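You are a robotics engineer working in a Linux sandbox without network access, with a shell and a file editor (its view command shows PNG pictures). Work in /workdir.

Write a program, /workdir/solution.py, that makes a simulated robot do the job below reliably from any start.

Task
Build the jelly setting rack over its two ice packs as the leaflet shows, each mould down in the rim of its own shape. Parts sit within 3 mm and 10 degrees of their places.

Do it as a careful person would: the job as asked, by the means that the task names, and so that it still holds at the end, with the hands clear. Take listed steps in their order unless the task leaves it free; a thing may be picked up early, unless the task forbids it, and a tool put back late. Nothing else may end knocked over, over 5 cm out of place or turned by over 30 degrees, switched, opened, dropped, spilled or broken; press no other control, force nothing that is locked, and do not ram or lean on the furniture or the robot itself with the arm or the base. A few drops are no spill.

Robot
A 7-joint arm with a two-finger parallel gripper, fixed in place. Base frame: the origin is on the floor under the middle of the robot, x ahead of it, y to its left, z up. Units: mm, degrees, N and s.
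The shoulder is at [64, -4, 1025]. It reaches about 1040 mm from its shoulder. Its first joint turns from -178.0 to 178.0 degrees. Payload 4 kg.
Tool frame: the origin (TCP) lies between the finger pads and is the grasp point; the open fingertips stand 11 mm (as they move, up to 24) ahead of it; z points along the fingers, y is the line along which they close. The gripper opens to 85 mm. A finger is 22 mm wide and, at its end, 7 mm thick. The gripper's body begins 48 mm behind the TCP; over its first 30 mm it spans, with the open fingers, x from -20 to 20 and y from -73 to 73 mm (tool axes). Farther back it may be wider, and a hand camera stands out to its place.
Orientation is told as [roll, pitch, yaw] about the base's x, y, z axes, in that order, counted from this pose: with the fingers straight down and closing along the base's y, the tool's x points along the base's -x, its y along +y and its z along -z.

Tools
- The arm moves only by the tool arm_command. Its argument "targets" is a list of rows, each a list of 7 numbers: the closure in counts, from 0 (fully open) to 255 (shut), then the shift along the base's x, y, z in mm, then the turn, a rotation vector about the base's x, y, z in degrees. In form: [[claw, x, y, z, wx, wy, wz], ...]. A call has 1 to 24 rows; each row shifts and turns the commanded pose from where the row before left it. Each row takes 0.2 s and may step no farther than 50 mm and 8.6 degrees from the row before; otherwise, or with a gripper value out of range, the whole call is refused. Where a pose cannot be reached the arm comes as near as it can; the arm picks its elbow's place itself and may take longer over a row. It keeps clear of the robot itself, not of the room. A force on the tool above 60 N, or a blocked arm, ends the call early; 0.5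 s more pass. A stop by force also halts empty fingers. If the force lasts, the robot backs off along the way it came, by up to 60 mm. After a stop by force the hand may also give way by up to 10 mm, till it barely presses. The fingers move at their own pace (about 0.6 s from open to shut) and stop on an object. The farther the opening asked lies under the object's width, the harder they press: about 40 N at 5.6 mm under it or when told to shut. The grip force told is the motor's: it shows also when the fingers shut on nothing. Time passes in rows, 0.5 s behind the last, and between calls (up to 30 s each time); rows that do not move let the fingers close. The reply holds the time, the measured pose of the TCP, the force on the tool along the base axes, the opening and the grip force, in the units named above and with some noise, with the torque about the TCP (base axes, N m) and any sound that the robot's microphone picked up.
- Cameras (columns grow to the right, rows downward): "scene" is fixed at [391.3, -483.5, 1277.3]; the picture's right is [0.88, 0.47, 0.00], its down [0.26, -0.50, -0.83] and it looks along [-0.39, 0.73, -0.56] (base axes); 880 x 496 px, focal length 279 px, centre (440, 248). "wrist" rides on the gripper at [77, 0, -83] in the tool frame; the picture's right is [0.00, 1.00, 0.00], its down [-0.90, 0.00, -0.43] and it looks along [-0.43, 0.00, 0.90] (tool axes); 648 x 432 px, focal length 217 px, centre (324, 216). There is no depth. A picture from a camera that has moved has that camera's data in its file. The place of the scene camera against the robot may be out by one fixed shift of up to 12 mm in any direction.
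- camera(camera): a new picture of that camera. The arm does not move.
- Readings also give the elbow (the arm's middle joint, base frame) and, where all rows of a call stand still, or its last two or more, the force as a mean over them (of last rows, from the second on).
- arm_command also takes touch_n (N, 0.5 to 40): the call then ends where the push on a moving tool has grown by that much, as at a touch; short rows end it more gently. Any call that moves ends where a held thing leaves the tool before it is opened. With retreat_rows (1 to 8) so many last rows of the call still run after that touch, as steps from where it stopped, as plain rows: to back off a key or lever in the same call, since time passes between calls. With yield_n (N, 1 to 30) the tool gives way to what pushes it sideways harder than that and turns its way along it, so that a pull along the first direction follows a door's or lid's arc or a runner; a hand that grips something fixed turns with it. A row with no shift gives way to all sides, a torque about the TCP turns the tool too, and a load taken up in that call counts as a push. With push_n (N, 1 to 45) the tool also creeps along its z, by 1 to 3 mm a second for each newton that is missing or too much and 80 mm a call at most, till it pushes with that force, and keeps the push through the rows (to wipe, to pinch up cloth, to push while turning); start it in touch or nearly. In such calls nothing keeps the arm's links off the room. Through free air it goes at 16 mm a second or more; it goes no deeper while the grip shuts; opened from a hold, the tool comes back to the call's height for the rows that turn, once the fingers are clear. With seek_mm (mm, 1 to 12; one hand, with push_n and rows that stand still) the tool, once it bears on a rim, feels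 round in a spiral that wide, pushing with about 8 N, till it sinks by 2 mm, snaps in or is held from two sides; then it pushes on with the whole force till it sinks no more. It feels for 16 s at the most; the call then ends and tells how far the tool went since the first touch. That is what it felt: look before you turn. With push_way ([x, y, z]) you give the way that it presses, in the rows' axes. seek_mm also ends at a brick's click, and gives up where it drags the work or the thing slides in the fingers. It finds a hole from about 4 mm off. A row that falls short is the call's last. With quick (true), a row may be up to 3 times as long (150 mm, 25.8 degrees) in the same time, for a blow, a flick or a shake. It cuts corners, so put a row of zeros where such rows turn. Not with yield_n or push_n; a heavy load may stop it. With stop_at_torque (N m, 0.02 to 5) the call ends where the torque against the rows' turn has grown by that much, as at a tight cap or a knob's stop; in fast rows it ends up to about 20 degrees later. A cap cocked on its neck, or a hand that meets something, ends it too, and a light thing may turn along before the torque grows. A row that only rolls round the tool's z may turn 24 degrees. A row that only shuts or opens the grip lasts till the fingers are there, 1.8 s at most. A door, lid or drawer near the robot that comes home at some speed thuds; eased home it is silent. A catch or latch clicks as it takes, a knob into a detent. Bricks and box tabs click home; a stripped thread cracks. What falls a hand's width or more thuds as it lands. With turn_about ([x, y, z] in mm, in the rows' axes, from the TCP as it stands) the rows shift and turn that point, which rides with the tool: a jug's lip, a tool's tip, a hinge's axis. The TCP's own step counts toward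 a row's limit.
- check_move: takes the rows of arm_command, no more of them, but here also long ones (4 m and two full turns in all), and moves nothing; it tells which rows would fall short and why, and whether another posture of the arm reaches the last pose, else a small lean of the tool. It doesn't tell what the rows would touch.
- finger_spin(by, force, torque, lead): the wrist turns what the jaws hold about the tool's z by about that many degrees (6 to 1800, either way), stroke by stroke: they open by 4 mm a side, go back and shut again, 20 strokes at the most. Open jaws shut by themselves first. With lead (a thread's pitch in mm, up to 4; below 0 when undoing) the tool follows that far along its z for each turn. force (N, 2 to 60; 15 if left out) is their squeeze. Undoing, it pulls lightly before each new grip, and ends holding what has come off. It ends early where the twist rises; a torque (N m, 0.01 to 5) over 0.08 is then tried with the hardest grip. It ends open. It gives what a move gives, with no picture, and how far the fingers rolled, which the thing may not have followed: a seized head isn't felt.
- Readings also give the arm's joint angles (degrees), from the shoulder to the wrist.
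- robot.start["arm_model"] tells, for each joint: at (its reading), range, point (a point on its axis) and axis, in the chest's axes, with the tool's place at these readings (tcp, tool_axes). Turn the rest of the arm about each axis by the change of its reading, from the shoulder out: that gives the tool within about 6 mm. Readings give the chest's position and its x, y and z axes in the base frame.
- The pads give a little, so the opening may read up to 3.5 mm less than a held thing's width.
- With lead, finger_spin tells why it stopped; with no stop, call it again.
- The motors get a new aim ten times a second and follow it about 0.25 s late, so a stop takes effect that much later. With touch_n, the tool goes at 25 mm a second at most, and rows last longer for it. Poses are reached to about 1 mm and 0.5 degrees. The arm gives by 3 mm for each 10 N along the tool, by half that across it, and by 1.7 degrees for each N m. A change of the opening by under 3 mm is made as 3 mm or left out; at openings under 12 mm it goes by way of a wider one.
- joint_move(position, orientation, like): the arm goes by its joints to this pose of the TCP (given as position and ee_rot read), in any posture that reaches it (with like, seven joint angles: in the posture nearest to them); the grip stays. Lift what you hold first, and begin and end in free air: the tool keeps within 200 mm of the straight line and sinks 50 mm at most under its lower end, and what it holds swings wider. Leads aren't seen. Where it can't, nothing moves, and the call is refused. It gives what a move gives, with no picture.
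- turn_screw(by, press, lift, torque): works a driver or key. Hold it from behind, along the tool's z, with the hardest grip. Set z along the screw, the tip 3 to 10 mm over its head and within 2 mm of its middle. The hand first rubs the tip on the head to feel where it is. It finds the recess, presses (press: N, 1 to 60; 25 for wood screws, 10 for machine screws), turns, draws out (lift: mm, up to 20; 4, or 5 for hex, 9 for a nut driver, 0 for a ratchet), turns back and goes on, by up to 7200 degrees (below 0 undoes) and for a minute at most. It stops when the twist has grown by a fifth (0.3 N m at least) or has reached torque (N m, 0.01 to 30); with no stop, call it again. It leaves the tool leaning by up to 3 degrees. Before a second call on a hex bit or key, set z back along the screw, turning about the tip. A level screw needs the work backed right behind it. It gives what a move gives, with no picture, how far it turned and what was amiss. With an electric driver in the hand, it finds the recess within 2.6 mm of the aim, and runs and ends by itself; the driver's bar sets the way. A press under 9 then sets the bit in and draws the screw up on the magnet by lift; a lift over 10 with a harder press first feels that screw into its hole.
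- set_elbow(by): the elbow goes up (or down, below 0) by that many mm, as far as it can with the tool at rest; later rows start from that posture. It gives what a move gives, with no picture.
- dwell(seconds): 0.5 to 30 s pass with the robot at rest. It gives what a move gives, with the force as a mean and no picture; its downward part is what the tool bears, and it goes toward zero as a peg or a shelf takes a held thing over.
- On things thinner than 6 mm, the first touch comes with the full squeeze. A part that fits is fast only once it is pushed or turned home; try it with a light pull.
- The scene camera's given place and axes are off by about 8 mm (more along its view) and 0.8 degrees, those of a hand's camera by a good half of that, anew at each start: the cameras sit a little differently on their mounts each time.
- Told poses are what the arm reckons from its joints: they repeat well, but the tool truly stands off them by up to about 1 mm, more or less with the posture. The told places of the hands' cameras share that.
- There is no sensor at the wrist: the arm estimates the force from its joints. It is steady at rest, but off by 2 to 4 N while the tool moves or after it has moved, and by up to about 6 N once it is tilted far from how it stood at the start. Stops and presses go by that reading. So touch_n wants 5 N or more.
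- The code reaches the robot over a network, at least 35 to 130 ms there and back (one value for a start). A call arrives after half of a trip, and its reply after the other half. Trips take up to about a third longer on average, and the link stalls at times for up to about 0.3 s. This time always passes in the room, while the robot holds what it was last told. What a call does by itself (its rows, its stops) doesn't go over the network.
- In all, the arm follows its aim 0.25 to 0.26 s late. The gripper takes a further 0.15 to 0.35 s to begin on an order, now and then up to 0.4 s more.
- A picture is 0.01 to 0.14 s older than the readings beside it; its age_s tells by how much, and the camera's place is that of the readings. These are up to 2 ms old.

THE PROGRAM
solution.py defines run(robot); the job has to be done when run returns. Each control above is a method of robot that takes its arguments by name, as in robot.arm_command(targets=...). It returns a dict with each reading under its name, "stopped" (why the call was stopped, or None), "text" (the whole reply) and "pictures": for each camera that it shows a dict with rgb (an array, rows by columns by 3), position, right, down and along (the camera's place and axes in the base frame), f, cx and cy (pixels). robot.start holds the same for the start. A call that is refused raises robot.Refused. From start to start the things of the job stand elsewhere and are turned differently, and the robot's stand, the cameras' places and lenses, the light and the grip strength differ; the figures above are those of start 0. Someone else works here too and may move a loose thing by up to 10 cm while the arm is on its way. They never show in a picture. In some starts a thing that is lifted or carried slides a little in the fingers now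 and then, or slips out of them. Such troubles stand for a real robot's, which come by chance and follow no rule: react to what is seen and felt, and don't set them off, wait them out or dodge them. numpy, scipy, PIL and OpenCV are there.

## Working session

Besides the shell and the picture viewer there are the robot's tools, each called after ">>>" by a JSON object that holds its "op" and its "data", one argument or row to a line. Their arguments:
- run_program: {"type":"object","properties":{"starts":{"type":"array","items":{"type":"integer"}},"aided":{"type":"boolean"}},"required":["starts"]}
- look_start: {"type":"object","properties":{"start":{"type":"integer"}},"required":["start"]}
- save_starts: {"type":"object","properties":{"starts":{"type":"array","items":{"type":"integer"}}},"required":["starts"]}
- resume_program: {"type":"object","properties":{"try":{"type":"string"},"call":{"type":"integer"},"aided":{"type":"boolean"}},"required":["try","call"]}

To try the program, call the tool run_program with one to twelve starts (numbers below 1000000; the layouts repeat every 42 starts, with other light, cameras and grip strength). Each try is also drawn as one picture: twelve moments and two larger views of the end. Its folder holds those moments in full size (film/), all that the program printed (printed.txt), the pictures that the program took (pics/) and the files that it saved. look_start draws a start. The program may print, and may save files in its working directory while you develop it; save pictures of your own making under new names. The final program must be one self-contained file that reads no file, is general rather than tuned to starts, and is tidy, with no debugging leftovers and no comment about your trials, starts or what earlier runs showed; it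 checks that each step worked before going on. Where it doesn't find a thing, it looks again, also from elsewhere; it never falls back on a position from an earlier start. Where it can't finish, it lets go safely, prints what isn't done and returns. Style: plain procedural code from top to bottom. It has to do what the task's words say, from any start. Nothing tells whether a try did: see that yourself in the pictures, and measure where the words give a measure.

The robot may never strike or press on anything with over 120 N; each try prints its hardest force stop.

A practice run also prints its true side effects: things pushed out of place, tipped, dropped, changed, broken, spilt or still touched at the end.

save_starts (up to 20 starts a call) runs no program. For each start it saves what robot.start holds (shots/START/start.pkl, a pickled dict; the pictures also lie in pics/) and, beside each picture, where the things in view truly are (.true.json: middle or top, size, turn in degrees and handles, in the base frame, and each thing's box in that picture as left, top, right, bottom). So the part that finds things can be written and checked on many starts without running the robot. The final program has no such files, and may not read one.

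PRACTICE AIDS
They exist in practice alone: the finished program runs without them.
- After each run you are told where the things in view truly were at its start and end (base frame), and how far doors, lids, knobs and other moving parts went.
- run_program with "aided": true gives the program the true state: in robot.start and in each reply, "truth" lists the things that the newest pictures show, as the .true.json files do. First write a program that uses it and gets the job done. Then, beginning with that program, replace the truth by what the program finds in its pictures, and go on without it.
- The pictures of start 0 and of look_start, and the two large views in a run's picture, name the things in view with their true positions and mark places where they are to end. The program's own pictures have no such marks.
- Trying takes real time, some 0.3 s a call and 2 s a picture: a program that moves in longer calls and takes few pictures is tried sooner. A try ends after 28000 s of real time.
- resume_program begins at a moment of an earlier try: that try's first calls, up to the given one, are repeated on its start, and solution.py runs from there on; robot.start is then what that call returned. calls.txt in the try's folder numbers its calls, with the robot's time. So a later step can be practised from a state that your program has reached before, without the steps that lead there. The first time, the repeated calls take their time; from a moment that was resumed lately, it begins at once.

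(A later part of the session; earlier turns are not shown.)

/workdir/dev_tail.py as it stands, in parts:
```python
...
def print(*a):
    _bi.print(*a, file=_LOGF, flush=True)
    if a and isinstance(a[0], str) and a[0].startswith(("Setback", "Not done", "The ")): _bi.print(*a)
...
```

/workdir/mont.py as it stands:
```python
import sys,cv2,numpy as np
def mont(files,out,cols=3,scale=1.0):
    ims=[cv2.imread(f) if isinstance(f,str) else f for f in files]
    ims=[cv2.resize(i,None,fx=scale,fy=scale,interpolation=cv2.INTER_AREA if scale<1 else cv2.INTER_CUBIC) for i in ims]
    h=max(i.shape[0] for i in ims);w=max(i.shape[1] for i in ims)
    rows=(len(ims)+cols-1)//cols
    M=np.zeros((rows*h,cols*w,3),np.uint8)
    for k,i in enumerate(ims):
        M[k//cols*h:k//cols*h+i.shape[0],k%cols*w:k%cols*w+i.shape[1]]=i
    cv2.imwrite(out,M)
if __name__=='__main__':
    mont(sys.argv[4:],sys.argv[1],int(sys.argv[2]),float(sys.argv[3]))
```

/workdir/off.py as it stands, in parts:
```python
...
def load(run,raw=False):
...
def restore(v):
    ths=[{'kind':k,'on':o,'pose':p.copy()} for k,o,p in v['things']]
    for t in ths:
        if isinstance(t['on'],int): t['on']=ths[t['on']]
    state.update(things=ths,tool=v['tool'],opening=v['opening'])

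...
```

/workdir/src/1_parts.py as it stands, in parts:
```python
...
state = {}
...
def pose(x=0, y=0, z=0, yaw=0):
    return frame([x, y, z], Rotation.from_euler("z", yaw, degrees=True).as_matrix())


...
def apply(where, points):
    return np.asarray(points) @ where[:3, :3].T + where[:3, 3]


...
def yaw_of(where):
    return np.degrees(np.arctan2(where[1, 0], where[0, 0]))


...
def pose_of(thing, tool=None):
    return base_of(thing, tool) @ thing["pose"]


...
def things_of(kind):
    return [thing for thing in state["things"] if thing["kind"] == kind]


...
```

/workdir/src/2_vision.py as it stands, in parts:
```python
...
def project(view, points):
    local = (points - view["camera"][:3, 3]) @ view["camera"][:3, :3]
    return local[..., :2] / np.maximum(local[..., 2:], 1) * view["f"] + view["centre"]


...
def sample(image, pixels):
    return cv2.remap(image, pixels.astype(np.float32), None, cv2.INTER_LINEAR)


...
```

```bash
cd /workdir; ls runs | tail -20; for s in 1 4 7; do echo == $s; grep -E "INJECTED|LANDED|SEARCH|GAVE UP|Setback" runs/018_start$s/log.txt; done; cat inject2.py; cat cfg.py; cat dev_tail.py
```

```text
016_start43
016_start44
016_start46
016_start50
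016_start51
016_start52
016_start53
016_start58
017_start50
017_start54
017_start55
017_start56
018_start0
018_start1
018_start2
018_start3
018_start4
018_start5
018_start6
018_start7
== 1
INJECTED pack (508.4 301.8 797.0 y91.3 t0.2)
Setback: the hand was stopped on its way.
  SEARCH pack (478.1 295.2 744.7 y90.1 t14.8) q 0.47
LANDED pack [508. 302. 797.] [([380.0, 358.0, 753.0], 0), ([462.0, 296.0, 760.0], 16)]
Setback: the pack has slipped.
Setback: the pack has slipped.
  SEARCH pack (465.0 294.8 749.8 y89.7 t13.5) q 0.92
Setback: the pack has slipped.
  SEARCH pack (464.2 295.2 749.8 y91.0 t13.7) q 0.91
INJECTED pack (582.6 235.2 800.4 y91.7 t2.2)
Setback: the hand was stopped on its way.
GAVE UP the pack could not be put in its place
INJECTED white deck (443.6 563.8 799.3 y87.4 t0.1)
Setback: the hand was stopped on its way.
  SEARCH white deck (439.1 616.7 743.7 y84.8 t0.0) q 0.66
LANDED white deck [444. 564. 799.] [([438.0, 618.0, 761.0], 0), ([592.0, 604.0, 761.0], 0)]
INJECTED teal deck (488.2 319.2 873.5 y30.9 t4.7)
Setback: the hand was stopped on its way.
  SEARCH teal deck (454.8 343.0 765.0 y39.1 t9.9) q 0.73
LANDED teal deck [488. 319. 873.] [([605.0, 265.0, 786.0], 0), ([451.0, 344.0, 782.0], 10)]
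== 4
INJECTED pack (649.4 352.3 798.4 y78.3 t0.1)
Setback: the hand was stopped on its way.
  SEARCH pack (577.4 346.6 772.4 y80.2 t15.7) q 0.53
LANDED pack [649. 352. 798.] [([490.0, 414.0, 753.0], 0), ([580.0, 347.0, 774.0], 46)]
Setback: the pack does not come to rest.
  SEARCH pack (580.7 346.1 770.2 y78.1 t16.4) q 0.86
Setback: the pack does not come to rest.
  SEARCH pack (663.2 352.4 771.8 y76.3 t10.2) q 0.55
  SEARCH pack (586.5 344.5 766.8 y77.1 t45.4) q 0.46
INJECTED pack (657.9 271.6 801.2 y77.3 t0.5)
Setback: the hand was stopped on its way.
  SEARCH pack (652.1 285.4 750.0 y66.3 t0.0) q 0.91
LANDED pack [658. 272. 801.] [([678.0, 354.0, 755.0], 0), ([652.0, 286.0, 761.0], 0)]
INJECTED white deck (541.0 536.6 807.2 y87.0 t0.4)
Setback: the hand was stopped on its way.
  SEARCH white deck (533.2 592.4 751.8 y91.2 t4.1) q 0.59
LANDED white deck [541. 537. 807.] [([533.0, 595.0, 769.0], 4), ([680.0, 660.0, 761.0], 0)]
INJECTED teal deck (553.1 361.3 904.3 y15.0 t18.3)
Setback: the hand was stopped on its way.
  SEARCH teal deck (562.8 373.0 769.4 y21.2 t11.7) q 0.57
LANDED teal deck [553. 361. 904.] [([667.0, 313.0, 786.0], 0), ([559.0, 375.0, 787.0], 12)]
== 7
INJECTED pack (586.0 240.2 796.3 y90.8 t0.2)
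Setback: the hand was stopped on its way.
  SEARCH pack (530.0 232.1 743.6 y88.3 t0.1) q 0.94
LANDED pack [586. 240. 796.] [([530.0, 308.0, 753.0], 0), ([530.0, 233.0, 753.0], 0)]
INJECTED pack (679.5 183.8 796.5 y93.2 t0.1)
Setback: the hand was stopped on its way.
LANDED pack [679. 184. 796.] [([699.0, 259.0, 755.0], 0), ([640.0, 198.0, 782.0], 54)]
Setback: the pack can't be found.
Setback: the pack can't be found.
Setback: the pack can't be found.
GAVE UP the pack could not be put in its place
INJECTED white deck (560.7 296.2 833.6 y94.3 t0.3)
Setback: the hand was stopped on its way.
  SEARCH white deck (572.2 335.0 769.6 y88.4 t10.2) q 0.70
LANDED white deck [561. 296. 834.] [([569.0, 336.0, 787.0], 10), ([727.0, 527.0, 761.0], 0)]
Setback: the white deck does not go down into its place.
  SEARCH white deck (571.9 334.5 769.6 y88.2 t10.2) q 0.70
Setback: the white deck does not sit in its place.
  SEARCH white deck (700.2 218.3 771.0 y94.7 t1.4) q 0.70
Setback: the white deck does not go down into its place.
GAVE UP the white deck could not be put in its place


# ---- test only: lets each small part fall once on purpose, and carries on after a failure
import random as _rnd
_follow, _fit_part, _ARMED = follow, fit_part, {}
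def follow(poses, step=40, **options):
    h = held()
    if h and _ARMED.get("phase") and step == 40 and len(poses) > 4 and (h["kind"] not in RIMS or _rnd.random() < 0.6):
        _ARMED["phase"] = None
        k = int(len(poses) * _rnd.uniform(0.1, 1.0))
        rows = poses[:k + 1]
        _follow(poses[:max(1, k - 1)])
        aim_fingers(state["opening"] + 10)
        _follow(poses[max(1, k - 1):k + 2] or poses[-1:])
        set_fingers(0)
        print("INJECTED", h["kind"], sp(pose_of(h)))
        _ARMED["truth"] = (h["kind"], pose_of(h)[:3, 3])
        return True
    return _follow(poses, step, **options)
_search = search
def search(thing):
    try:
        _search(thing)
    finally:
        if _ARMED.get("truth"):
            kind, at = _ARMED.pop("truth")
            tr = _LAST["truth"]; tr = tr["things"] if isinstance(tr, dict) else tr
            name = {"post": "leg", "white deck": "deck", "teal deck": "deck"}.get(kind, kind)
            print("LANDED", kind, at.round(0), [(t["centre"], t["tilt"]) for t in tr if name in t["name"]])
def fit_part(kind, support, seat, astray=None):
    if "seeded" not in _ARMED:
        _ARMED["seeded"] = _rnd.seed(int(sum(state["robot"].start["position"]) * 10) + SEED)
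    _ARMED["phase"] = kind in DROP_KINDS and _rnd.random() < DROP_P
    try:
        _fit_part(kind, support, seat, astray)
    except Setback as e:
        print("GAVE UP", e)
        withdraw()
        if kind in RIMS or kind == "post": raise
        if state["part"]: state["things"][:] = [t for t in state["things"] if t is not state["part"]]
SEED, DROP_KINDS, DROP_P, ATTEMPTS = 2, ["pack", "white deck", "teal deck"], 1.0, 4


# ---- development logging
import pickle as _pk, time as _tm
_look, _run, _LOG, _LAST = look, run, [], {}
import builtins as _bi
_LOGF = open("log.txt", "w")
def print(*a):
    _bi.print(*a, file=_LOGF, flush=True)
    if a and isinstance(a[0], str) and a[0].startswith(("Setback", "Not done", "The ")): _bi.print(*a)
def _snap():
    ths = state["things"]
    ix = lambda o: o if o is None or isinstance(o, str) else next(i for i, t in enumerate(ths) if t is o)
    return [(t["kind"], ix(t["on"]), t["pose"].copy()) for t in ths]
def look():
    v = _look()
    _LOG.append({k: v[k] for k in v if k != "rgb"} | {"view": v if len(_LOG) < 8 else {"camera": v["camera"]}, "truth": _LAST.get("truth"), "things": _snap(), "time": _LAST.get("time")})
    v["n"] = len(_LOG) - 1
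    h = held()
    if h and _LAST.get("truth"):
        tr = _LAST["truth"]; tr = tr["things"] if isinstance(tr, dict) else tr
        pts = SKIN[h["kind"]]; w = pose_of(h)
        c = apply(w, (pts.min(0) + pts.max(0)) / 2)
        t = min(tr, key=lambda t: np.linalg.norm(np.array(t["centre"]) - c))
        print("    TRUE", t["name"], (state["tool"][:3, :3].T @ (np.array(t["centre"]) - c)).round(1), "yaw %.0f" % wrap(t["yaw"] - yaw_of(w), 360 / FOLD[h["kind"]] if h["kind"] != "heart" else 90), "tilt", t["tilt"], "mine %.1f" % tilt_of(w), v["n"])
    return v
class _Spy:
    def __init__(s, r): s.r = r
    def __getattr__(s, n):
        f = getattr(s.r, n)
        if n != "camera": return f
        def g(**k):
            r = f(**k); _LAST.update(truth=r.get("truth"), time=r.get("time")); return r
        return g
def sp(w): return '(%.1f %.1f %.1f y%.1f t%.1f)'%(*w[:3,3],yaw_of(w),tilt_of(w))
def run(robot):
    t0 = _tm.time()
    try:
        _run(_Spy(robot))
    finally:
        print("real seconds", _tm.time() - t0, "cpu", _tm.process_time(), "sim", _LAST.get("time"))
        for m in _LOG:
            m["camera"] = m.pop("view")["camera"]
        _pk.dump({"views": _LOG, "state": {k: v for k, v in state.items() if k != "robot"}}, open("meta.pkl", "wb"))
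def rel(a, b): return '[%.1f %.1f %.1f | %.1f %.1f %.1f]' % (*(state["tool"][:3,:3].T @ (b[:3,3]-a[:3,3])), *(state["tool"][:3,:3].T @ turn_between(a, b)))
```

```bash
cd /workdir; grep -v "travel\|fallen" runs/018_start1/log.txt | sed -n 20,90p | cut -c1-190
```

```text
  found post (400.4 209.4 753.2 y-0.1 t0.0)
  found post (400.4 167.5 753.2 y-0.1 t0.0)
  found post (360.4 167.5 753.2 y-0.0 t0.0)
STEP pack (534.1 306.5 745.2 y92.2 t0.0)
  plan pack cost 2.6 width 50.0 slack 6.0
    refit pack (380.2 281.4 743.2 y90.0 t0.0) -> (380.5 281.4 743.1 y90.0 t0.0) q 0.94 [8]
    refit post (400.4 209.4 753.2 y-0.1 t0.0) -> (401.0 210.0 753.7 y-0.1 t0.1) q 0.81 [8]
    refit post (400.4 167.5 753.2 y-0.1 t0.0) -> (401.0 168.2 753.6 y7.9 t0.1) q 0.78 [8]
    gripped left -0.2 width 50.0
INJECTED pack (508.4 301.8 797.0 y91.3 t0.2)
Setback: the hand was stopped on its way.
The pack has slipped out of the fingers.
  SEARCH pack (478.1 295.2 744.7 y90.1 t14.8) q 0.47
LANDED pack [508. 302. 797.] [([380.0, 358.0, 753.0], 0), ([462.0, 296.0, 760.0], 16)]
STEP pack (534.1 306.5 745.2 y92.2 t0.0)
  plan pack cost 2.6 width 50.0 slack 6.0
    refit pack (380.5 357.2 743.2 y90.0 t0.0) -> (380.4 357.3 743.2 y90.0 t0.0) q 0.94 [21]
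    refit pack (478.1 295.2 744.7 y90.1 t14.8) -> (478.3 295.3 744.6 y90.7 t14.8) q 0.54 [21]
    refit post (360.5 209.4 753.2 y-0.1 t0.0) -> (361.3 210.5 753.7 y-0.1 t0.1) q 0.76 [21]
    refit post (400.4 209.4 753.2 y-0.1 t0.0) -> (401.0 210.5 753.7 y-0.1 t0.1) q 0.81 [21]
    gripped left -0.6 width 50.0
    TRUE flat ice pack [-0.6 -0.5  0.1] yaw 1 tilt 0 mine 0.0 22
    held pack firm [-0.5 1.1 0.1 | -0.2 -0.2 -1.1] q 0.89 slid [-0.5 1.1 0.1 | -0.2 -0.2 -1.1] q 0.89 22
    refit pan (535.8 264.5 740.2 y92.2 t0.0) -> (541.3 262.1 740.0 y92.0 t0.0) q 0.15 [22]
    nearby pan (535.8 264.5 740.2 y92.2 t0.0) -> (605.4 264.6 740.2 y92.4 t0.0) q 0.86
    TRUE flat ice pack [ 0.1 -1.4  0.5] yaw -1 tilt 0 mine 0.3 23
    held pack firm [0.2 -0.2 0.3 | -0.2 -0.3 0.6] q 0.93 slid [0.2 -0.2 0.3 | -0.2 -0.3 0.6] q 0.93 23
    refit pan (605.4 264.6 740.2 y92.4 t0.0) -> (605.5 264.6 740.2 y92.4 t0.0) q 0.87 [23]
    lowered left -0.4 [ 0.   0.5 -0.4] [-0.1  0.3 -0.1]
    refit pan (605.5 264.6 740.2 y92.4 t0.0) -> (605.6 264.7 740.2 y92.3 t0.1) q 0.85 [24, 25]
  CHECK pack [ 0.4 -0.1  0.1] turn -0.4 tilt 0.0 q 0.94 24
STEP pack (607.3 222.8 745.2 y92.3 t0.0)
  plan pack cost 2.4 width 50.0 slack 6.0
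    refit pack (478.1 295.2 744.7 y90.1 t14.8) -> (477.0 295.2 744.6 y90.5 t14.8) q 0.56 [26]
    gripped left 0.7 width 50.0
Setback: the pack has slipped.
    REPLY 252.0 stopped in row 1: the held thing left the tool; the commanded pose is now the measured one [1.5, -0.1, -0.2] 22.4 []
Setback: the pack has slipped.
The pack has slipped out of the fingers.
  SEARCH pack (465.0 294.8 749.8 y89.7 t13.5) q 0.92
STEP pack (607.3 222.8 745.2 y92.3 t0.0)
  plan pack cost 2.7 width 50.0 slack 6.0
    refit pack (465.0 294.8 749.8 y89.7 t13.5) -> (464.5 294.7 749.5 y90.4 t13.5) q 0.93 [31]
    refit post (400.4 167.5 753.2 y-0.1 t0.0) -> (402.1 168.4 753.7 y-0.1 t0.0) q 0.70 [31]
    gripped left -0.0 width 50.0
    REPLY 297.7 stopped in row 5: the held thing left the tool; the commanded pose is now the measured one [1.2, 0.5, 1.3] 39.2 []
Setback: the pack has slipped.
The pack has slipped out of the fingers.
  SEARCH pack (464.2 295.2 749.8 y91.0 t13.7) q 0.91
STEP pack (607.3 222.8 745.2 y92.3 t0.0)
  plan pack cost 2.7 width 50.0 slack 6.0
    refit pack (464.2 295.2 749.8 y91.0 t13.7) -> (463.5 295.1 749.6 y91.3 t13.8) q 0.92 [36]
    gripped left -0.3 width 50.0
INJECTED pack (582.6 235.2 800.4 y91.7 t2.2)
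Setback: the hand was stopped on its way.
GAVE UP the pack could not be put in its place
The pack has slipped out of the fingers.
STEP white deck (605.6 264.7 768.2 y92.3 t0.0)
  plan white deck cost 0.7 width 8.0 slack 14.0
    refit white deck (437.6 616.3 743.2 y85.0 t0.0) -> (437.8 616.3 743.8 y85.1 t0.0) q 0.65 [37]
    gripped left 0.1 width 8.0
INJECTED white deck (443.6 563.8 799.3 y87.4 t0.1)
Setback: the hand was stopped on its way.
The white deck has slipped out of the fingers.
  SEARCH white deck (439.1 616.7 743.7 y84.8 t0.0) q 0.66
LANDED white deck [444. 564. 799.] [([438.0, 618.0, 761.0], 0), ([592.0, 604.0, 761.0], 0)]
STEP white deck (605.6 264.7 768.2 y92.3 t0.0)
  plan white deck cost 0.2 width 8.0 slack 14.0
    refit white deck (439.1 616.7 743.7 y84.8 t0.0) -> (438.7 616.8 743.8 y84.9 t0.0) q 0.68 [42]
    gripped left -0.1 width 8.0
    TRUE mould deck [ 1.3 -0.5  0. ] yaw -0 tilt 0 mine 0.1 43
```

```bash
cd /workdir; cat show.py off.py ed.py lg.sh; for s in 0 3; do echo == $s; grep -E -B6 "has slipped" runs/018_start$s/log.txt | grep -v "fallen" | cut -c1-170 | head -40; done
```

```text
from off import *
V=load(sys.argv[1]); ims=[]
box=tuple(map(int,sys.argv[3].split(','))) if len(sys.argv)>3 else (0,0,648,432)
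s=float(sys.argv[4]) if len(sys.argv)>4 else 1
for i in map(int,sys.argv[2].split(',')): ims.append(overlay(V[i],[],box,s))
mont(ims,'view/a.png',int(sys.argv[5]) if len(sys.argv)>5 else 2,1)
import pickle,sys,glob,time,json
import numpy as np
np.set_printoptions(suppress=True,linewidth=200,precision=2)
exec(''.join(open(f).read() for f in sorted(glob.glob('/workdir/src/[0-9]_*.py'))))
from mont import mont
def oldview(r):
    p=r['pictures']['wrist']
    l,_,rr=np.linalg.svd(np.stack([p['right'],p['down'],p['along']],1)); told=frame(p['position'],l@rr)
    s,c=np.sin(np.radians(25.53)),np.cos(np.radians(25.53))
    nom=frame(CAMERA_IN_TOOL,np.array([[0,1,0],[-c,0,-s],[-s,0,c]]).T)
    return dict(rgb=p['rgb'].astype(np.float32)/255*state['balance'],told=told,camera=told@state['mount'],f=p['f'],centre=np.array([p['cx'],p['cy']])-.5,tool=told@np.linalg.inv(nom),opening=r['state']['gripper_width'] if 'state' in r else 85)
def load(run,raw=False):
    d=glob.glob('/workdir/runs/'+run)[0]
    m=pickle.load(open(d+'/meta.pkl','rb'))
    files=[f for f in sorted(glob.glob(d+'/pics/*_wrist.png'),key=lambda f:int(f.split('/')[-1].split('_')[0])) if not f.endswith('/000_wrist.png')]
    assert len(files)==len(m['views']),(len(files),len(m['views']))
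    state.clear()
    if raw: state.update(balance=np.ones(3,np.float32),mount=np.eye(4),counter=740,things=[])
    else: state.update(m['state'])
    for v,f in zip(m['views'],files):
        v['file']=f; v['rgb']=cv2.imread(f)[:,:,::-1].astype(np.float32)/255*state['balance']
        if raw: v['camera']=v['told']
    return m['views']
def overlay(view,items,box=None,s=3):
    im=np.clip(view['rgb'][:,:,::-1]*255,0,255).astype(np.uint8)
    x0,y0,x1,y1=box or (0,0,648,432)
    im=cv2.resize(im[y0:y1,x0:x1],None,fx=s,fy=s,interpolation=cv2.INTER_CUBIC)
    for th,w in items:
        e=visible_edges(view,th,w)
        for q in project(view,apply(w,e['points'])):
            cv2.circle(im,tuple(np.rint(((q-[x0,y0]+.5)*s-.5)*16).astype(int)),14,(0,0,255) if th['kind'] not in('heart','hexagon') else (0,255,0),-1,cv2.LINE_AA,4)
    return im
def sp(w): return '(%.1f %.1f %.1f y%.1f t%.1f)'%(*w[:3,3],yaw_of(w),tilt_of(w))
state.update(balance=np.ones(3,np.float32),mount=np.eye(4),counter=740,things=[],bumps=[])
def calibrated(s):
    v=load(f'006_start{s}',True); st,cams=pickle.load(open('/workdir/cal_all.pkl','rb'))[s]
    state.update(st); state['things']=[]; state['bumps']=[]
    for x,c in zip(v,cams): x['camera']=c; x['rgb']*=state['balance']
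    return v
def truth(s):
    T=json.load(open(glob.glob(f'/workdir/shots/{s}/pics/*scene.true.json')[0]))['things']
    return [(x['name'].replace('deep ','').replace(' mould',''),np.array(x['centre']),x['yaw']) for x in T]
def rel(a, b): return "[%.1f %.1f %.1f | %.1f %.1f %.1f]" % (*(state["tool"][:3,:3].T @ (b[:3,3]-a[:3,3])), *(state["tool"][:3,:3].T @ turn_between(a, b)))
def ov(view,th,w,box,s):
    im=overlay(view,[],box,s)
    e=visible_edges(view,th,w); a=agreement(view,e,w)
    for q,g in zip(project(view,apply(w,e['points'])),a):
        cv2.circle(im,tuple(np.rint(((q-box[:2]+.5)*s-.5)*16).astype(int)),24,(255,100,0) if g>.4 else (0,0,255),-1,cv2.LINE_AA,4)
    return im

def restore(v):
    ths=[{'kind':k,'on':o,'pose':p.copy()} for k,o,p in v['things']]
    for t in ths:
        if isinstance(t['on'],int): t['on']=ths[t['on']]
    state.update(things=ths,tool=v['tool'],opening=v['opening'])

def jobs():
    (pan,), (white,), (teal,) = (things_of(kind) for kind in ("pan", "white deck", "teal deck"))
    J=[("pack",pan,pose(x,y,PAN_FLOOR)) for x,y in POCKETS]+[("white deck",pan,pose(z=LEDGE)),("teal deck",white,pose(z=SOCKET+POST))]
    J+=[("post",white,pose(x,y,SOCKET)) for x,y in SOCKETS]
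    return J+[(n,d,pose(x,y,PLATE,t)) for d in (white,teal) for n,x,y,t in rims_of(d["kind"])]
def sub(f,a,b,cnt=1):
    s=open(f).read(); assert a in s,(f,a); open(f,'w').write(s.replace(a,b,cnt))
def between(f,a,b,new):
    s=open(f).read(); i=s.index(a); j=s.index(b,i) if b else len(s); open(f,'w').write(s[:i]+new+s[j:])
P,V,M,L,S=['/workdir/src/%s.py'%n for n in ('1_parts','2_vision','3_motion','4_plan','5_steps')]
#!/bin/bash
# compact log of the unusual lines
for r in "$@"; do echo "== $r"; python3 - runs/$r/log.txt <<'P'
import sys,re,numpy as np
last=''
for l in open(sys.argv[1]):
    l=re.sub(' +',' ',l.rstrip()); n=[float(x) for x in re.findall(r'-?\d+\.\d*',l)]
    s=l.strip()
    if s.startswith('TRUE'): last=s; continue
    if s.startswith('held'):
        t=[float(x) for x in re.findall(r'-?\d+\.\d*',last)][:3] if last and ('post' not in s or 'leg' in last) else [0]
        if n[13]<.6 or max(map(abs,n[10:13]))>2.5 or max(map(abs,n[7:10]))>5 or 2<np.linalg.norm(np.array(t)-n[7:10])<15 and 'tria' not in s and len(t)>1: print(' ',s,'||',last[5:] if len(t)>1 else '')
        last=''
    elif s.startswith('CHECK'):
        if max(abs(n[0]),abs(n[1]))>1.5 or n[2]>1.8 or abs(n[3])>4 or n[4]>3.5 or n[5]<.55: print(' ',s)
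    elif s.startswith('lowered'):
        if n[0]>1.2 or n[0]<-2.2: print(' ',s[:40])
    elif s.startswith('gripped'):
        if n[0]>1.2: print(' ',s)
    elif s.startswith('nearby'):
        if abs(n[0]-n[5])+abs(n[1]-n[6])>4: print(' ',s)
    elif s.startswith('REPLY'):
        if 'changed by as much' not in s or 'sound' in s: print(' ',s[:110],s[s.find('['):] )
    elif not s.startswith(('travel','refit','plan','STEP','found','calibrated')): print(' ',s[:200])
P
done
== 0
    refit pack (479.4 294.4 742.4 y94.7 t0.0) -> (479.3 294.3 742.4 y94.9 t0.0) q 0.94 [8]
    refit post (509.3 182.0 752.4 y-0.1 t0.0) -> (509.2 182.4 752.3 y-0.1 t0.0) q 0.73 [8]
    refit post (505.6 224.3 752.4 y-0.0 t0.0) -> (505.8 224.6 752.7 y3.9 t0.0) q 0.79 [8]
    gripped left -0.2 width 50.1
INJECTED pack (691.3 331.2 796.6 y87.5 t0.1)
Setback: the hand was stopped on its way.
The pack has slipped out of the fingers.
--
    gripped left -0.3 width 50.1
    travel [685.9 331.4 806.4] [-2. 20. -0.] reach 622 miss 0.8 [29.4, 56.6, -7.2, 64.8, 25.0, 44.6, -50.7]
    TRUE flat ice pack [0.5 0.4 3.1] yaw 0 tilt 1 mine 0.2 14
    held pack firm [2.9 -0.0 1.5 | 0.1 1.3 0.5] q 0.71 slid [-0.4 0.6 5.4 | -0.2 0.1 0.1] q 0.95 14
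    refit pan (690.3 289.2 739.4 y87.7 t0.0) -> (690.1 289.0 739.5 y87.7 t0.1) q 0.97 [14]
    REPLY 147.1 stopped in row 1: the held thing left the tool; the commanded pose is now the measured one [-0.1, -0.1, 0.4] 31.2 []
Setback: the pack has slipped.
The pack has slipped out of the fingers.
--
    travel [473.  369.9 812.1] [ 5. -0.  0.] reach 563 miss 1.5 [31.8, 48.4, -18.2, 80.4, 16.6, 53.8, -49.0]
    refit pack (473.0 369.9 742.4 y94.9 t0.0) -> (472.9 370.1 742.3 y94.9 t0.0) q 0.95 [21]
    refit post (465.7 220.6 752.4 y-0.1 t0.0) -> (466.4 222.0 752.7 y-0.1 t0.0) q 0.69 [21]
    gripped left -0.4 width 50.1
INJECTED pack (544.7 329.7 795.9 y91.6 t0.2)
Setback: the hand was stopped on its way.
The pack has slipped out of the fingers.
--
  plan white deck cost 1.0 width 8.0 slack 14.0
    travel [529.7 617.2 821.6] [80. 15.  0.] reach 712 miss 0.3 [42.6, 72.8, -35.0, 28.5, 27.3, 69.5, 23.5]
    refit white deck (530.3 621.0 742.4 y80.2 t0.0) -> (530.3 621.1 742.9 y80.2 t0.0) q 0.72 [30]
    gripped left 0.2 width 8.1
INJECTED white deck (556.5 410.0 808.2 y87.2 t0.0)
Setback: the hand was stopped on its way.
The white deck has slipped out of the fingers.
--
  plan teal deck cost 2.1 width 8.0 slack 14.0
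    travel [682.  583.3 821. ] [80. 40.  0.] reach 705 miss 1.1 [23.2, 78.9, -48.6, 32.4, 20.3, 47.7, 46.2]
    refit teal deck (683.9 594.6 742.4 y80.3 t0.0) -> (683.9 594.8 742.9 y80.3 t0.1) q 0.87 [59]
    gripped left -0.9 width 8.1
INJECTED teal deck (614.9 478.0 862.2 y85.2 t0.4)
Setback: the hand was stopped on its way.
The teal deck has slipped out of the fingers.
== 3
    refit pack (490.3 287.5 742.9 y88.7 t0.0) -> (490.3 287.4 742.9 y88.7 t0.0) q 0.95 [8]
    refit post (507.9 173.1 752.9 y-0.1 t0.0) -> (508.4 173.8 753.4 y-0.2 t0.1) q 0.74 [8]
    refit post (508.9 215.1 752.9 y-0.1 t0.0) -> (509.4 215.6 753.5 y-0.1 t0.1) q 0.82 [8]
    gripped left 0.7 width 50.2
INJECTED pack (676.4 327.3 797.1 y81.4 t0.1)
Setback: the hand was stopped on its way.
The pack has slipped out of the fingers.
--
    travel [492.  363.2 812.7] [-1. -0.  0.] reach 573 miss 1.0 [32.0, 49.1, -14.8, 77.8, 13.6, 55.0, -51.0]
    refit pack (492.0 363.2 742.9 y88.8 t0.0) -> (491.9 363.2 742.7 y88.7 t0.0) q 0.95 [17]
    refit post (508.9 215.1 752.9 y-0.1 t0.0) -> (509.2 216.3 753.5 y-0.1 t0.1) q 0.83 [17]
    refit post (468.8 215.8 752.9 y-0.0 t0.0) -> (469.5 216.9 753.4 y-0.1 t0.1) q 0.77 [17]
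    gripped left -0.2 width 50.2
    REPLY 168.2 stopped in row 5: the held thing left the tool; the commanded pose is now the measured one [1.4, -1.0, 0.4] 38.9 []
Setback: the pack has slipped.
The pack has slipped out of the fingers.
--
    refit pack (491.0 363.0 743.7 y89.3 t0.1) -> (491.3 363.2 743.4 y89.4 t0.0) q 0.95 [22]
    refit post (508.9 215.1 752.9 y-0.1 t0.0) -> (509.0 215.3 753.3 y-0.1 t0.0) q 0.72 [22]
    refit post (468.8 215.8 752.9 y-0.0 t0.0) -> (469.3 216.5 753.5 y-0.1 t0.1) q 0.75 [22]
    gripped left -0.5 width 50.2
INJECTED pack (577.9 303.5 796.7 y84.4 t0.3)
Setback: the hand was stopped on its way.
The pack has slipped out of the fingers.
--
  plan white deck cost 0.8 width 8.0 slack 14.0
    travel [525.  577.4 821.7] [87. 10.  0.] reach 706 miss 0.7 [40.0, 71.6, -38.7, 31.8, 31.5, 74.1, 29.0]
    refit white deck (525.1 579.9 742.9 y87.2 t0.0) -> (525.1 580.1 743.1 y87.2 t0.0) q 0.67 [31]
    gripped left -0.6 width 7.9
INJECTED white deck (529.4 552.9 808.8 y86.7 t0.1)
Setback: the hand was stopped on its way.
The white deck has slipped out of the fingers.
```

```bash
cd /workdir; cat slides.py; python3 slides.py 01 | tail -60; grep -c "held thing left" runs/*/log.txt | grep -v ":0"
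```

```text
import re,glob,sys,numpy as np
for f in sorted(glob.glob('runs/01[2-9]_*/log.txt')+glob.glob('runs/0[2-9]*/log.txt')):
    if len(sys.argv)>1 and not any(a in f for a in sys.argv[1:]): continue
    out=[];n=0
    for l in open(f):
        s=l.strip()
        if s.startswith('held'):
            n+=1
            v=[float(x) for x in re.findall(r'-?\d+\.\d*',s)]
            kind=s.split(' firm')[0][5:]
            if np.linalg.norm(v[7:10])>3 or max(map(abs,v[10:13]))>2.5: out.append('%s(%.0f,%.0f,%.0f|%.0f,%.0f,%.0f)'%(kind[:5],*v[7:13]))
    print(f.split('/')[1],n,' '.join(out))
013_start10 23 
013_start11 22 
013_start12 22 white(-2,0,5|-0,0,0) star(-2,-0,-2|0,-4,0) heart(-2,0,-3|0,-3,-2) hexag(-0,-0,-3|0,-1,-0)
013_start13 24 heart(-2,1,-3|-2,4,2)
013_start14 22 leaf(-0,0,-8|1,-1,-2) post(-3,0,2|-0,0,-0) post(-4,0,1|-0,1,0) trian(-1,-0,-3|1,-0,-0)
013_start15 22 
013_start2 22 
013_start9 23 heart(-2,0,-1|-1,-1,3)
014_start16 13 
014_start17 22 trian(-1,-0,-5|1,-1,-0)
014_start18 26 star(-2,1,-2|-0,1,-0) leaf(-1,1,3|1,0,-0)
014_start19 13 star(-2,-0,3|-1,-0,-0) leaf(-1,1,3|-0,-0,-0)
015_start42 23 white(-2,-0,5|0,-0,-0)
015_start43 10 pack(-1,-0,7|0,-1,-0) white(-2,0,17|0,-0,0)
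015_start44 17 
015_start45 22 
015_start46 19 white(-2,-0,4|0,-0,0) leaf(1,0,-6|0,-0,-2)
015_start47 22 leaf(-0,0,3|1,1,-0) teal (-5,0,4|0,0,-0)
015_start48 22 trian(-2,0,3|-0,-1,-0)
015_start49 22 star(-1,-0,-3|1,1,0) trian(-2,-1,3|0,-1,-0)
015_start58 14 star(-2,-0,3|0,-0,-0) leaf(-0,1,4|-0,0,-0) heart(-1,1,2|-0,-0,-1) post(-1,-1,3|0,0,0)
015_start59 22 star(-1,0,-2|0,-4,1)
015_start60 22 trian(-1,1,-3|-1,-1,-0)
015_start61 22 leaf(0,-0,-3|0,0,-2) teal (-2,0,5|0,-0,0) hexag(-1,-0,-6|-0,-2,-1)
016_start43 22 pack(-1,-0,8|-0,-0,-0) white(-0,0,5|0,-0,0) leaf(0,0,-3|-0,0,-2) trian(-1,-0,-4|0,-0,-0) hexag(-0,-0,-5|0,-2,-0)
016_start44 22 
016_start46 22 trian(-1,0,-3|-0,-1,0)
016_start50 22 post(-3,-0,-0|-0,0,0)
016_start51 23 post(-2,0,-2|0,0,-0)
016_start52 22 
016_start53 22 
016_start58 22 
017_start50 23 post(-3,-0,-2|0,-0,-0) squar(-2,2,3|-6,2,7)
017_start54 21 star(-0,0,-3|1,-0,0)
017_start55 18 heart(-1,2,-1|-3,0,6)
017_start56 20 hexag(-1,2,0|-4,6,2)
018_start0 10 pack(-0,1,5|-0,0,0) post(-1,0,3|0,0,0)
018_start1 11 
018_start2 11 post(-3,-0,-1|0,0,0)
018_start3 10 white(-1,1,6|0,-0,-0)
018_start4 12 
018_start5 10 
018_start6 10 
018_start7 31 
runs/014_start19/log.txt:1
runs/015_start43/log.txt:1
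runs/016_start58/log.txt:1
runs/018_start0/log.txt:1
runs/018_start1/log.txt:2
runs/018_start3/log.txt:1
runs/018_start6/log.txt:1
```

```bash
cd /workdir; python3 show.py 018_start3 17,22 150,60,520,400 2 2
```

```text
(no output)
```

View /workdir/view/a.png

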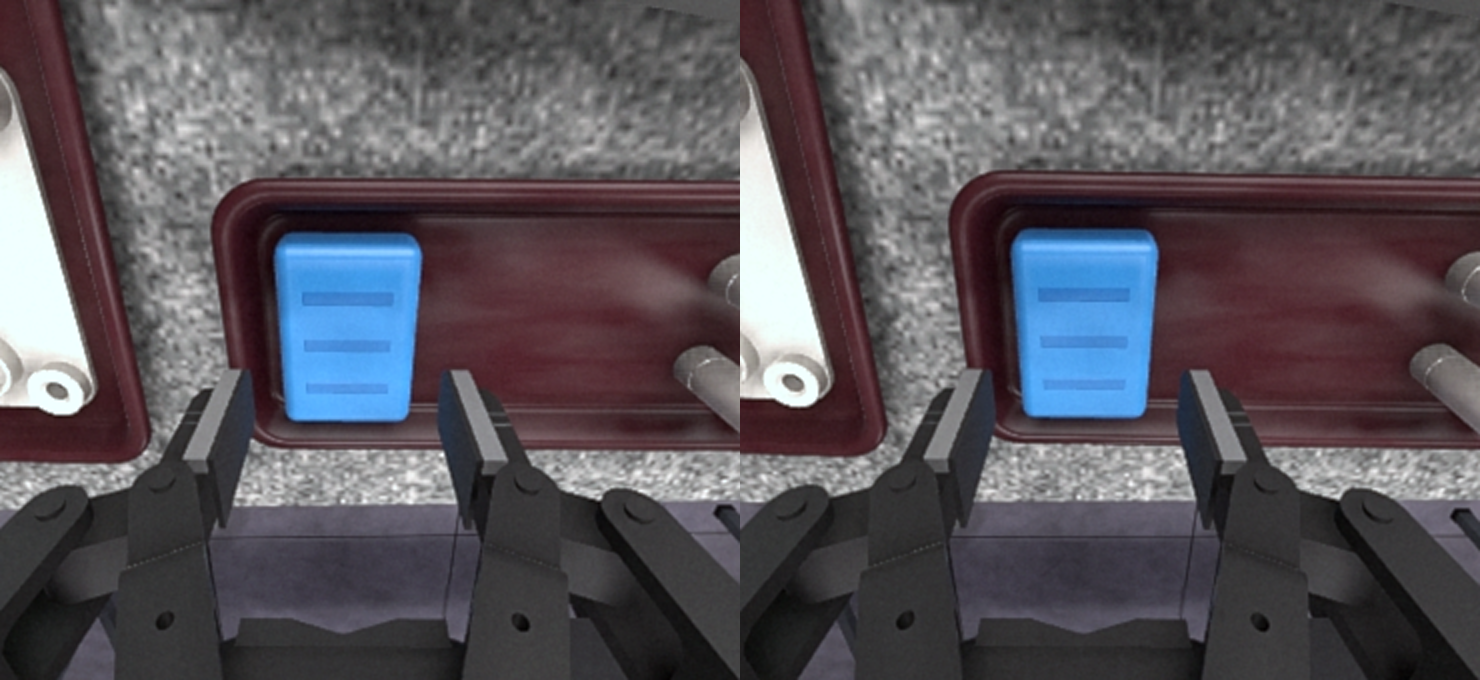

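```bash
cd /workdir; cat > t11.py <<'E'
from off import *
V=load(sys.argv[1]); ims=[]
for spec in sys.argv[2:]:
    i,kind,n,z=spec.split(','); v=V[int(i)]; restore(v)
    w=pose_of(things_of(kind)[int(n)]); z=state['counter']+float(z)
    h=(70,50) if kind=='pack' else (125,80); s=5 if kind=='pack' else 3
    xs,ys=np.meshgrid(np.arange(-h[0],h[0],1/s),np.arange(-h[1],h[1],1/s))
    p=apply(pose(*w[:2,3],z,yaw_of(w)),np.stack([xs,-ys,0*xs],-1))
    im=sample(v['rgb'],project(v,p)); im=np.clip(im**0.6*255,0,255).astype(np.uint8)[:,:,::-1].copy()
    for x in range(-h[0]//10*10,h[0],10): cv2.line(im,(int((x+h[0])*s),h[1]*s-4),(int((x+h[0])*s),h[1]*s+4),(0,255,255) if x else (0,255,0),1)
    e=apply(np.linalg.inv(w),v['camera'][:3,3]); print(spec,'eye',e)
    ims.append(cv2.copyMakeBorder(im,0,500-im.shape[0],0,750-im.shape[1],0))
mont(ims,'view/a.png',2,1)
E
python3 - <<'E'
import sys; sys.argv=['x']
exec(open('/workdir/off.py').read())
V=load('016_start52')
for i in range(14):
    restore(V[max(i,8)]); 
    print(i,V[i]['camera'][:3,3].round(0),[apply(np.linalg.inv(pose_of(t)),V[i]['camera'][:3,3]).round(0) for t in things_of('pack')+things_of('pan')])
E
```

```text
0 [ 472. -149.  989.] [array([-478., -125.,  245.]), array([-554., -125.,  245.]), array([-469.,   41.,  248.])]
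1 [ 637. -115.  989.] [array([-433., -287.,  246.]), array([-509., -286.,  246.]), array([-414., -118.,  249.])]
2 [475.  76. 990.] [array([-254., -112.,  246.]), array([-330., -111.,  246.]), array([-247.,   68.,  249.])]
3 [625. 166. 989.] [array([-153., -254.,  246.]), array([-230., -254.,  246.]), array([-137.,  -68.,  249.])]
4 [478. 321. 990.] [array([ -9., -97., 246.]), array([-86., -96., 246.]), array([ -3.,  99., 249.])]
5 [619. 394. 989.] [array([  73., -232.,  245.]), array([  -3., -232.,  245.]), array([ 88., -31., 248.])]
6 [466. 586. 989.] [array([254., -65., 246.]), array([177., -65., 246.]), array([257., 147., 249.])]
7 [645. 615. 989.] [array([ 296., -241.,  245.]), array([ 219., -241.,  245.]), array([310., -26., 248.])]
8 [455. 325. 895.] [array([ -7., -73., 152.]), array([-83., -73., 152.]), array([ -2., 122., 155.])]
9 [655. 336. 887.] [array([ -6., -74., 113.]), array([ -58., -271.,  144.]), array([ 36., -74., 147.])]
10 [654. 336. 907.] [array([ -7., -73., 162.]), array([ -58., -270.,  164.]), array([ 35., -73., 167.])]
11 [643. 257. 907.] [array([-87., -73., 162.]), array([-138., -265.,  164.]), array([-45., -73., 167.])]
12 [462. 402. 896.] [array([ 32., 126., 151.]), array([ -6., -74., 153.]), array([ 74., 126., 156.])]
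13 [643. 254. 888.] [array([-90., -74., 143.]), array([ -6., -73., 113.]), array([-48., -73., 148.])]
```

```bash
cd /workdir; python3 t11.py 016_start52 12,pack,1,3 12,pack,1,18 5,pan,0,5 11,pan,0,5
```

```text
12,pack,1,3 eye [ -6.5  -74.19 152.6 ]
12,pack,1,18 eye [ -6.5  -74.19 152.6 ]Traceback (most recent call last):
  File "/workdir/t11.py", line 5, in <module>
    w=pose_of(things_of(kind)[int(n)]); z=state['counter']+float(z)
              ~~~~~~~~~~~~~~~^^^^^^^^
IndexError: list index out of range
```

View /workdir/view/a.png

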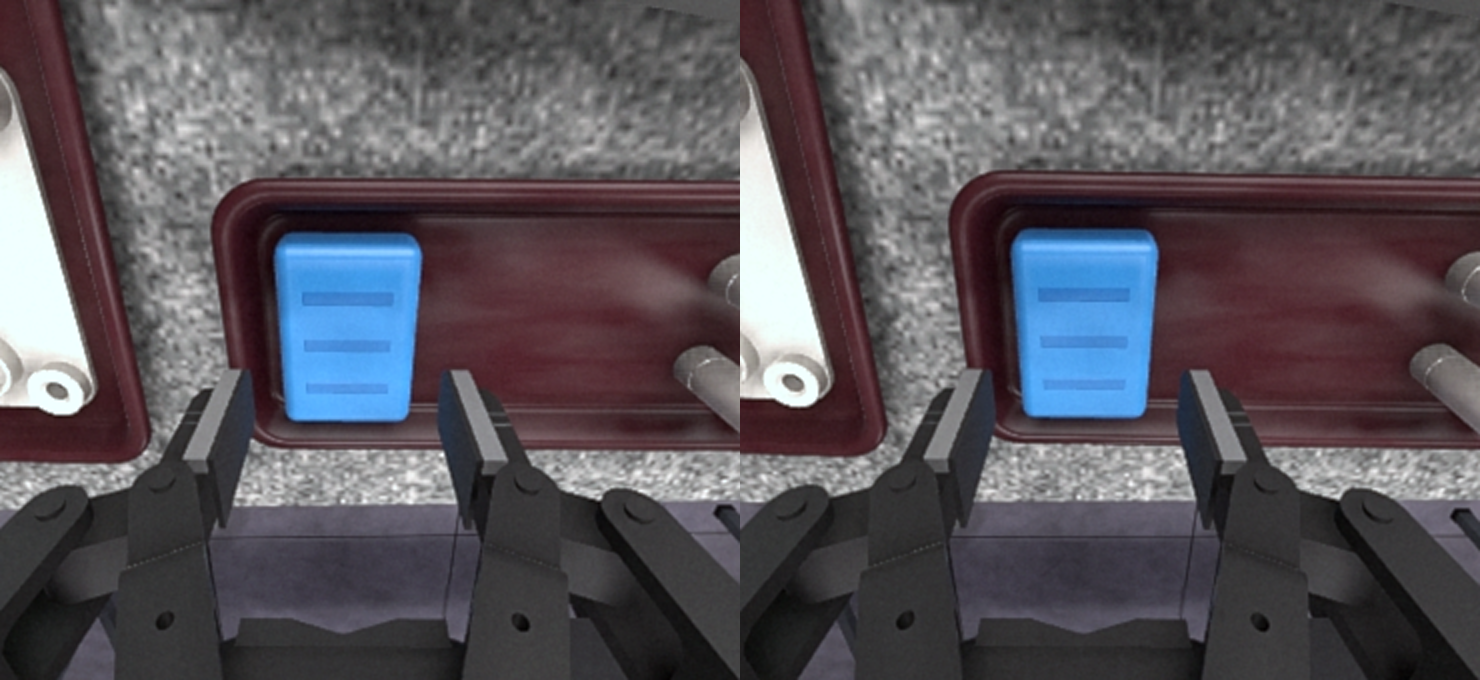

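```bash
cd /workdir; sed -i 's/restore(v)$/restore(V[max(int(i),8)])/' t11.py; python3 t11.py 016_start52 12,pack,1,3 12,pack,1,18 5,pan,0,5 11,pan,0,5
```

```text
12,pack,1,3 eye [ -6.5  -74.19 152.6 ]
12,pack,1,18 eye [ -6.5  -74.19 152.6 ]
5,pan,0,5 eye [ 87.63 -30.87 248.47]
11,pan,0,5 eye [-44.63 -72.83 167.06]
```

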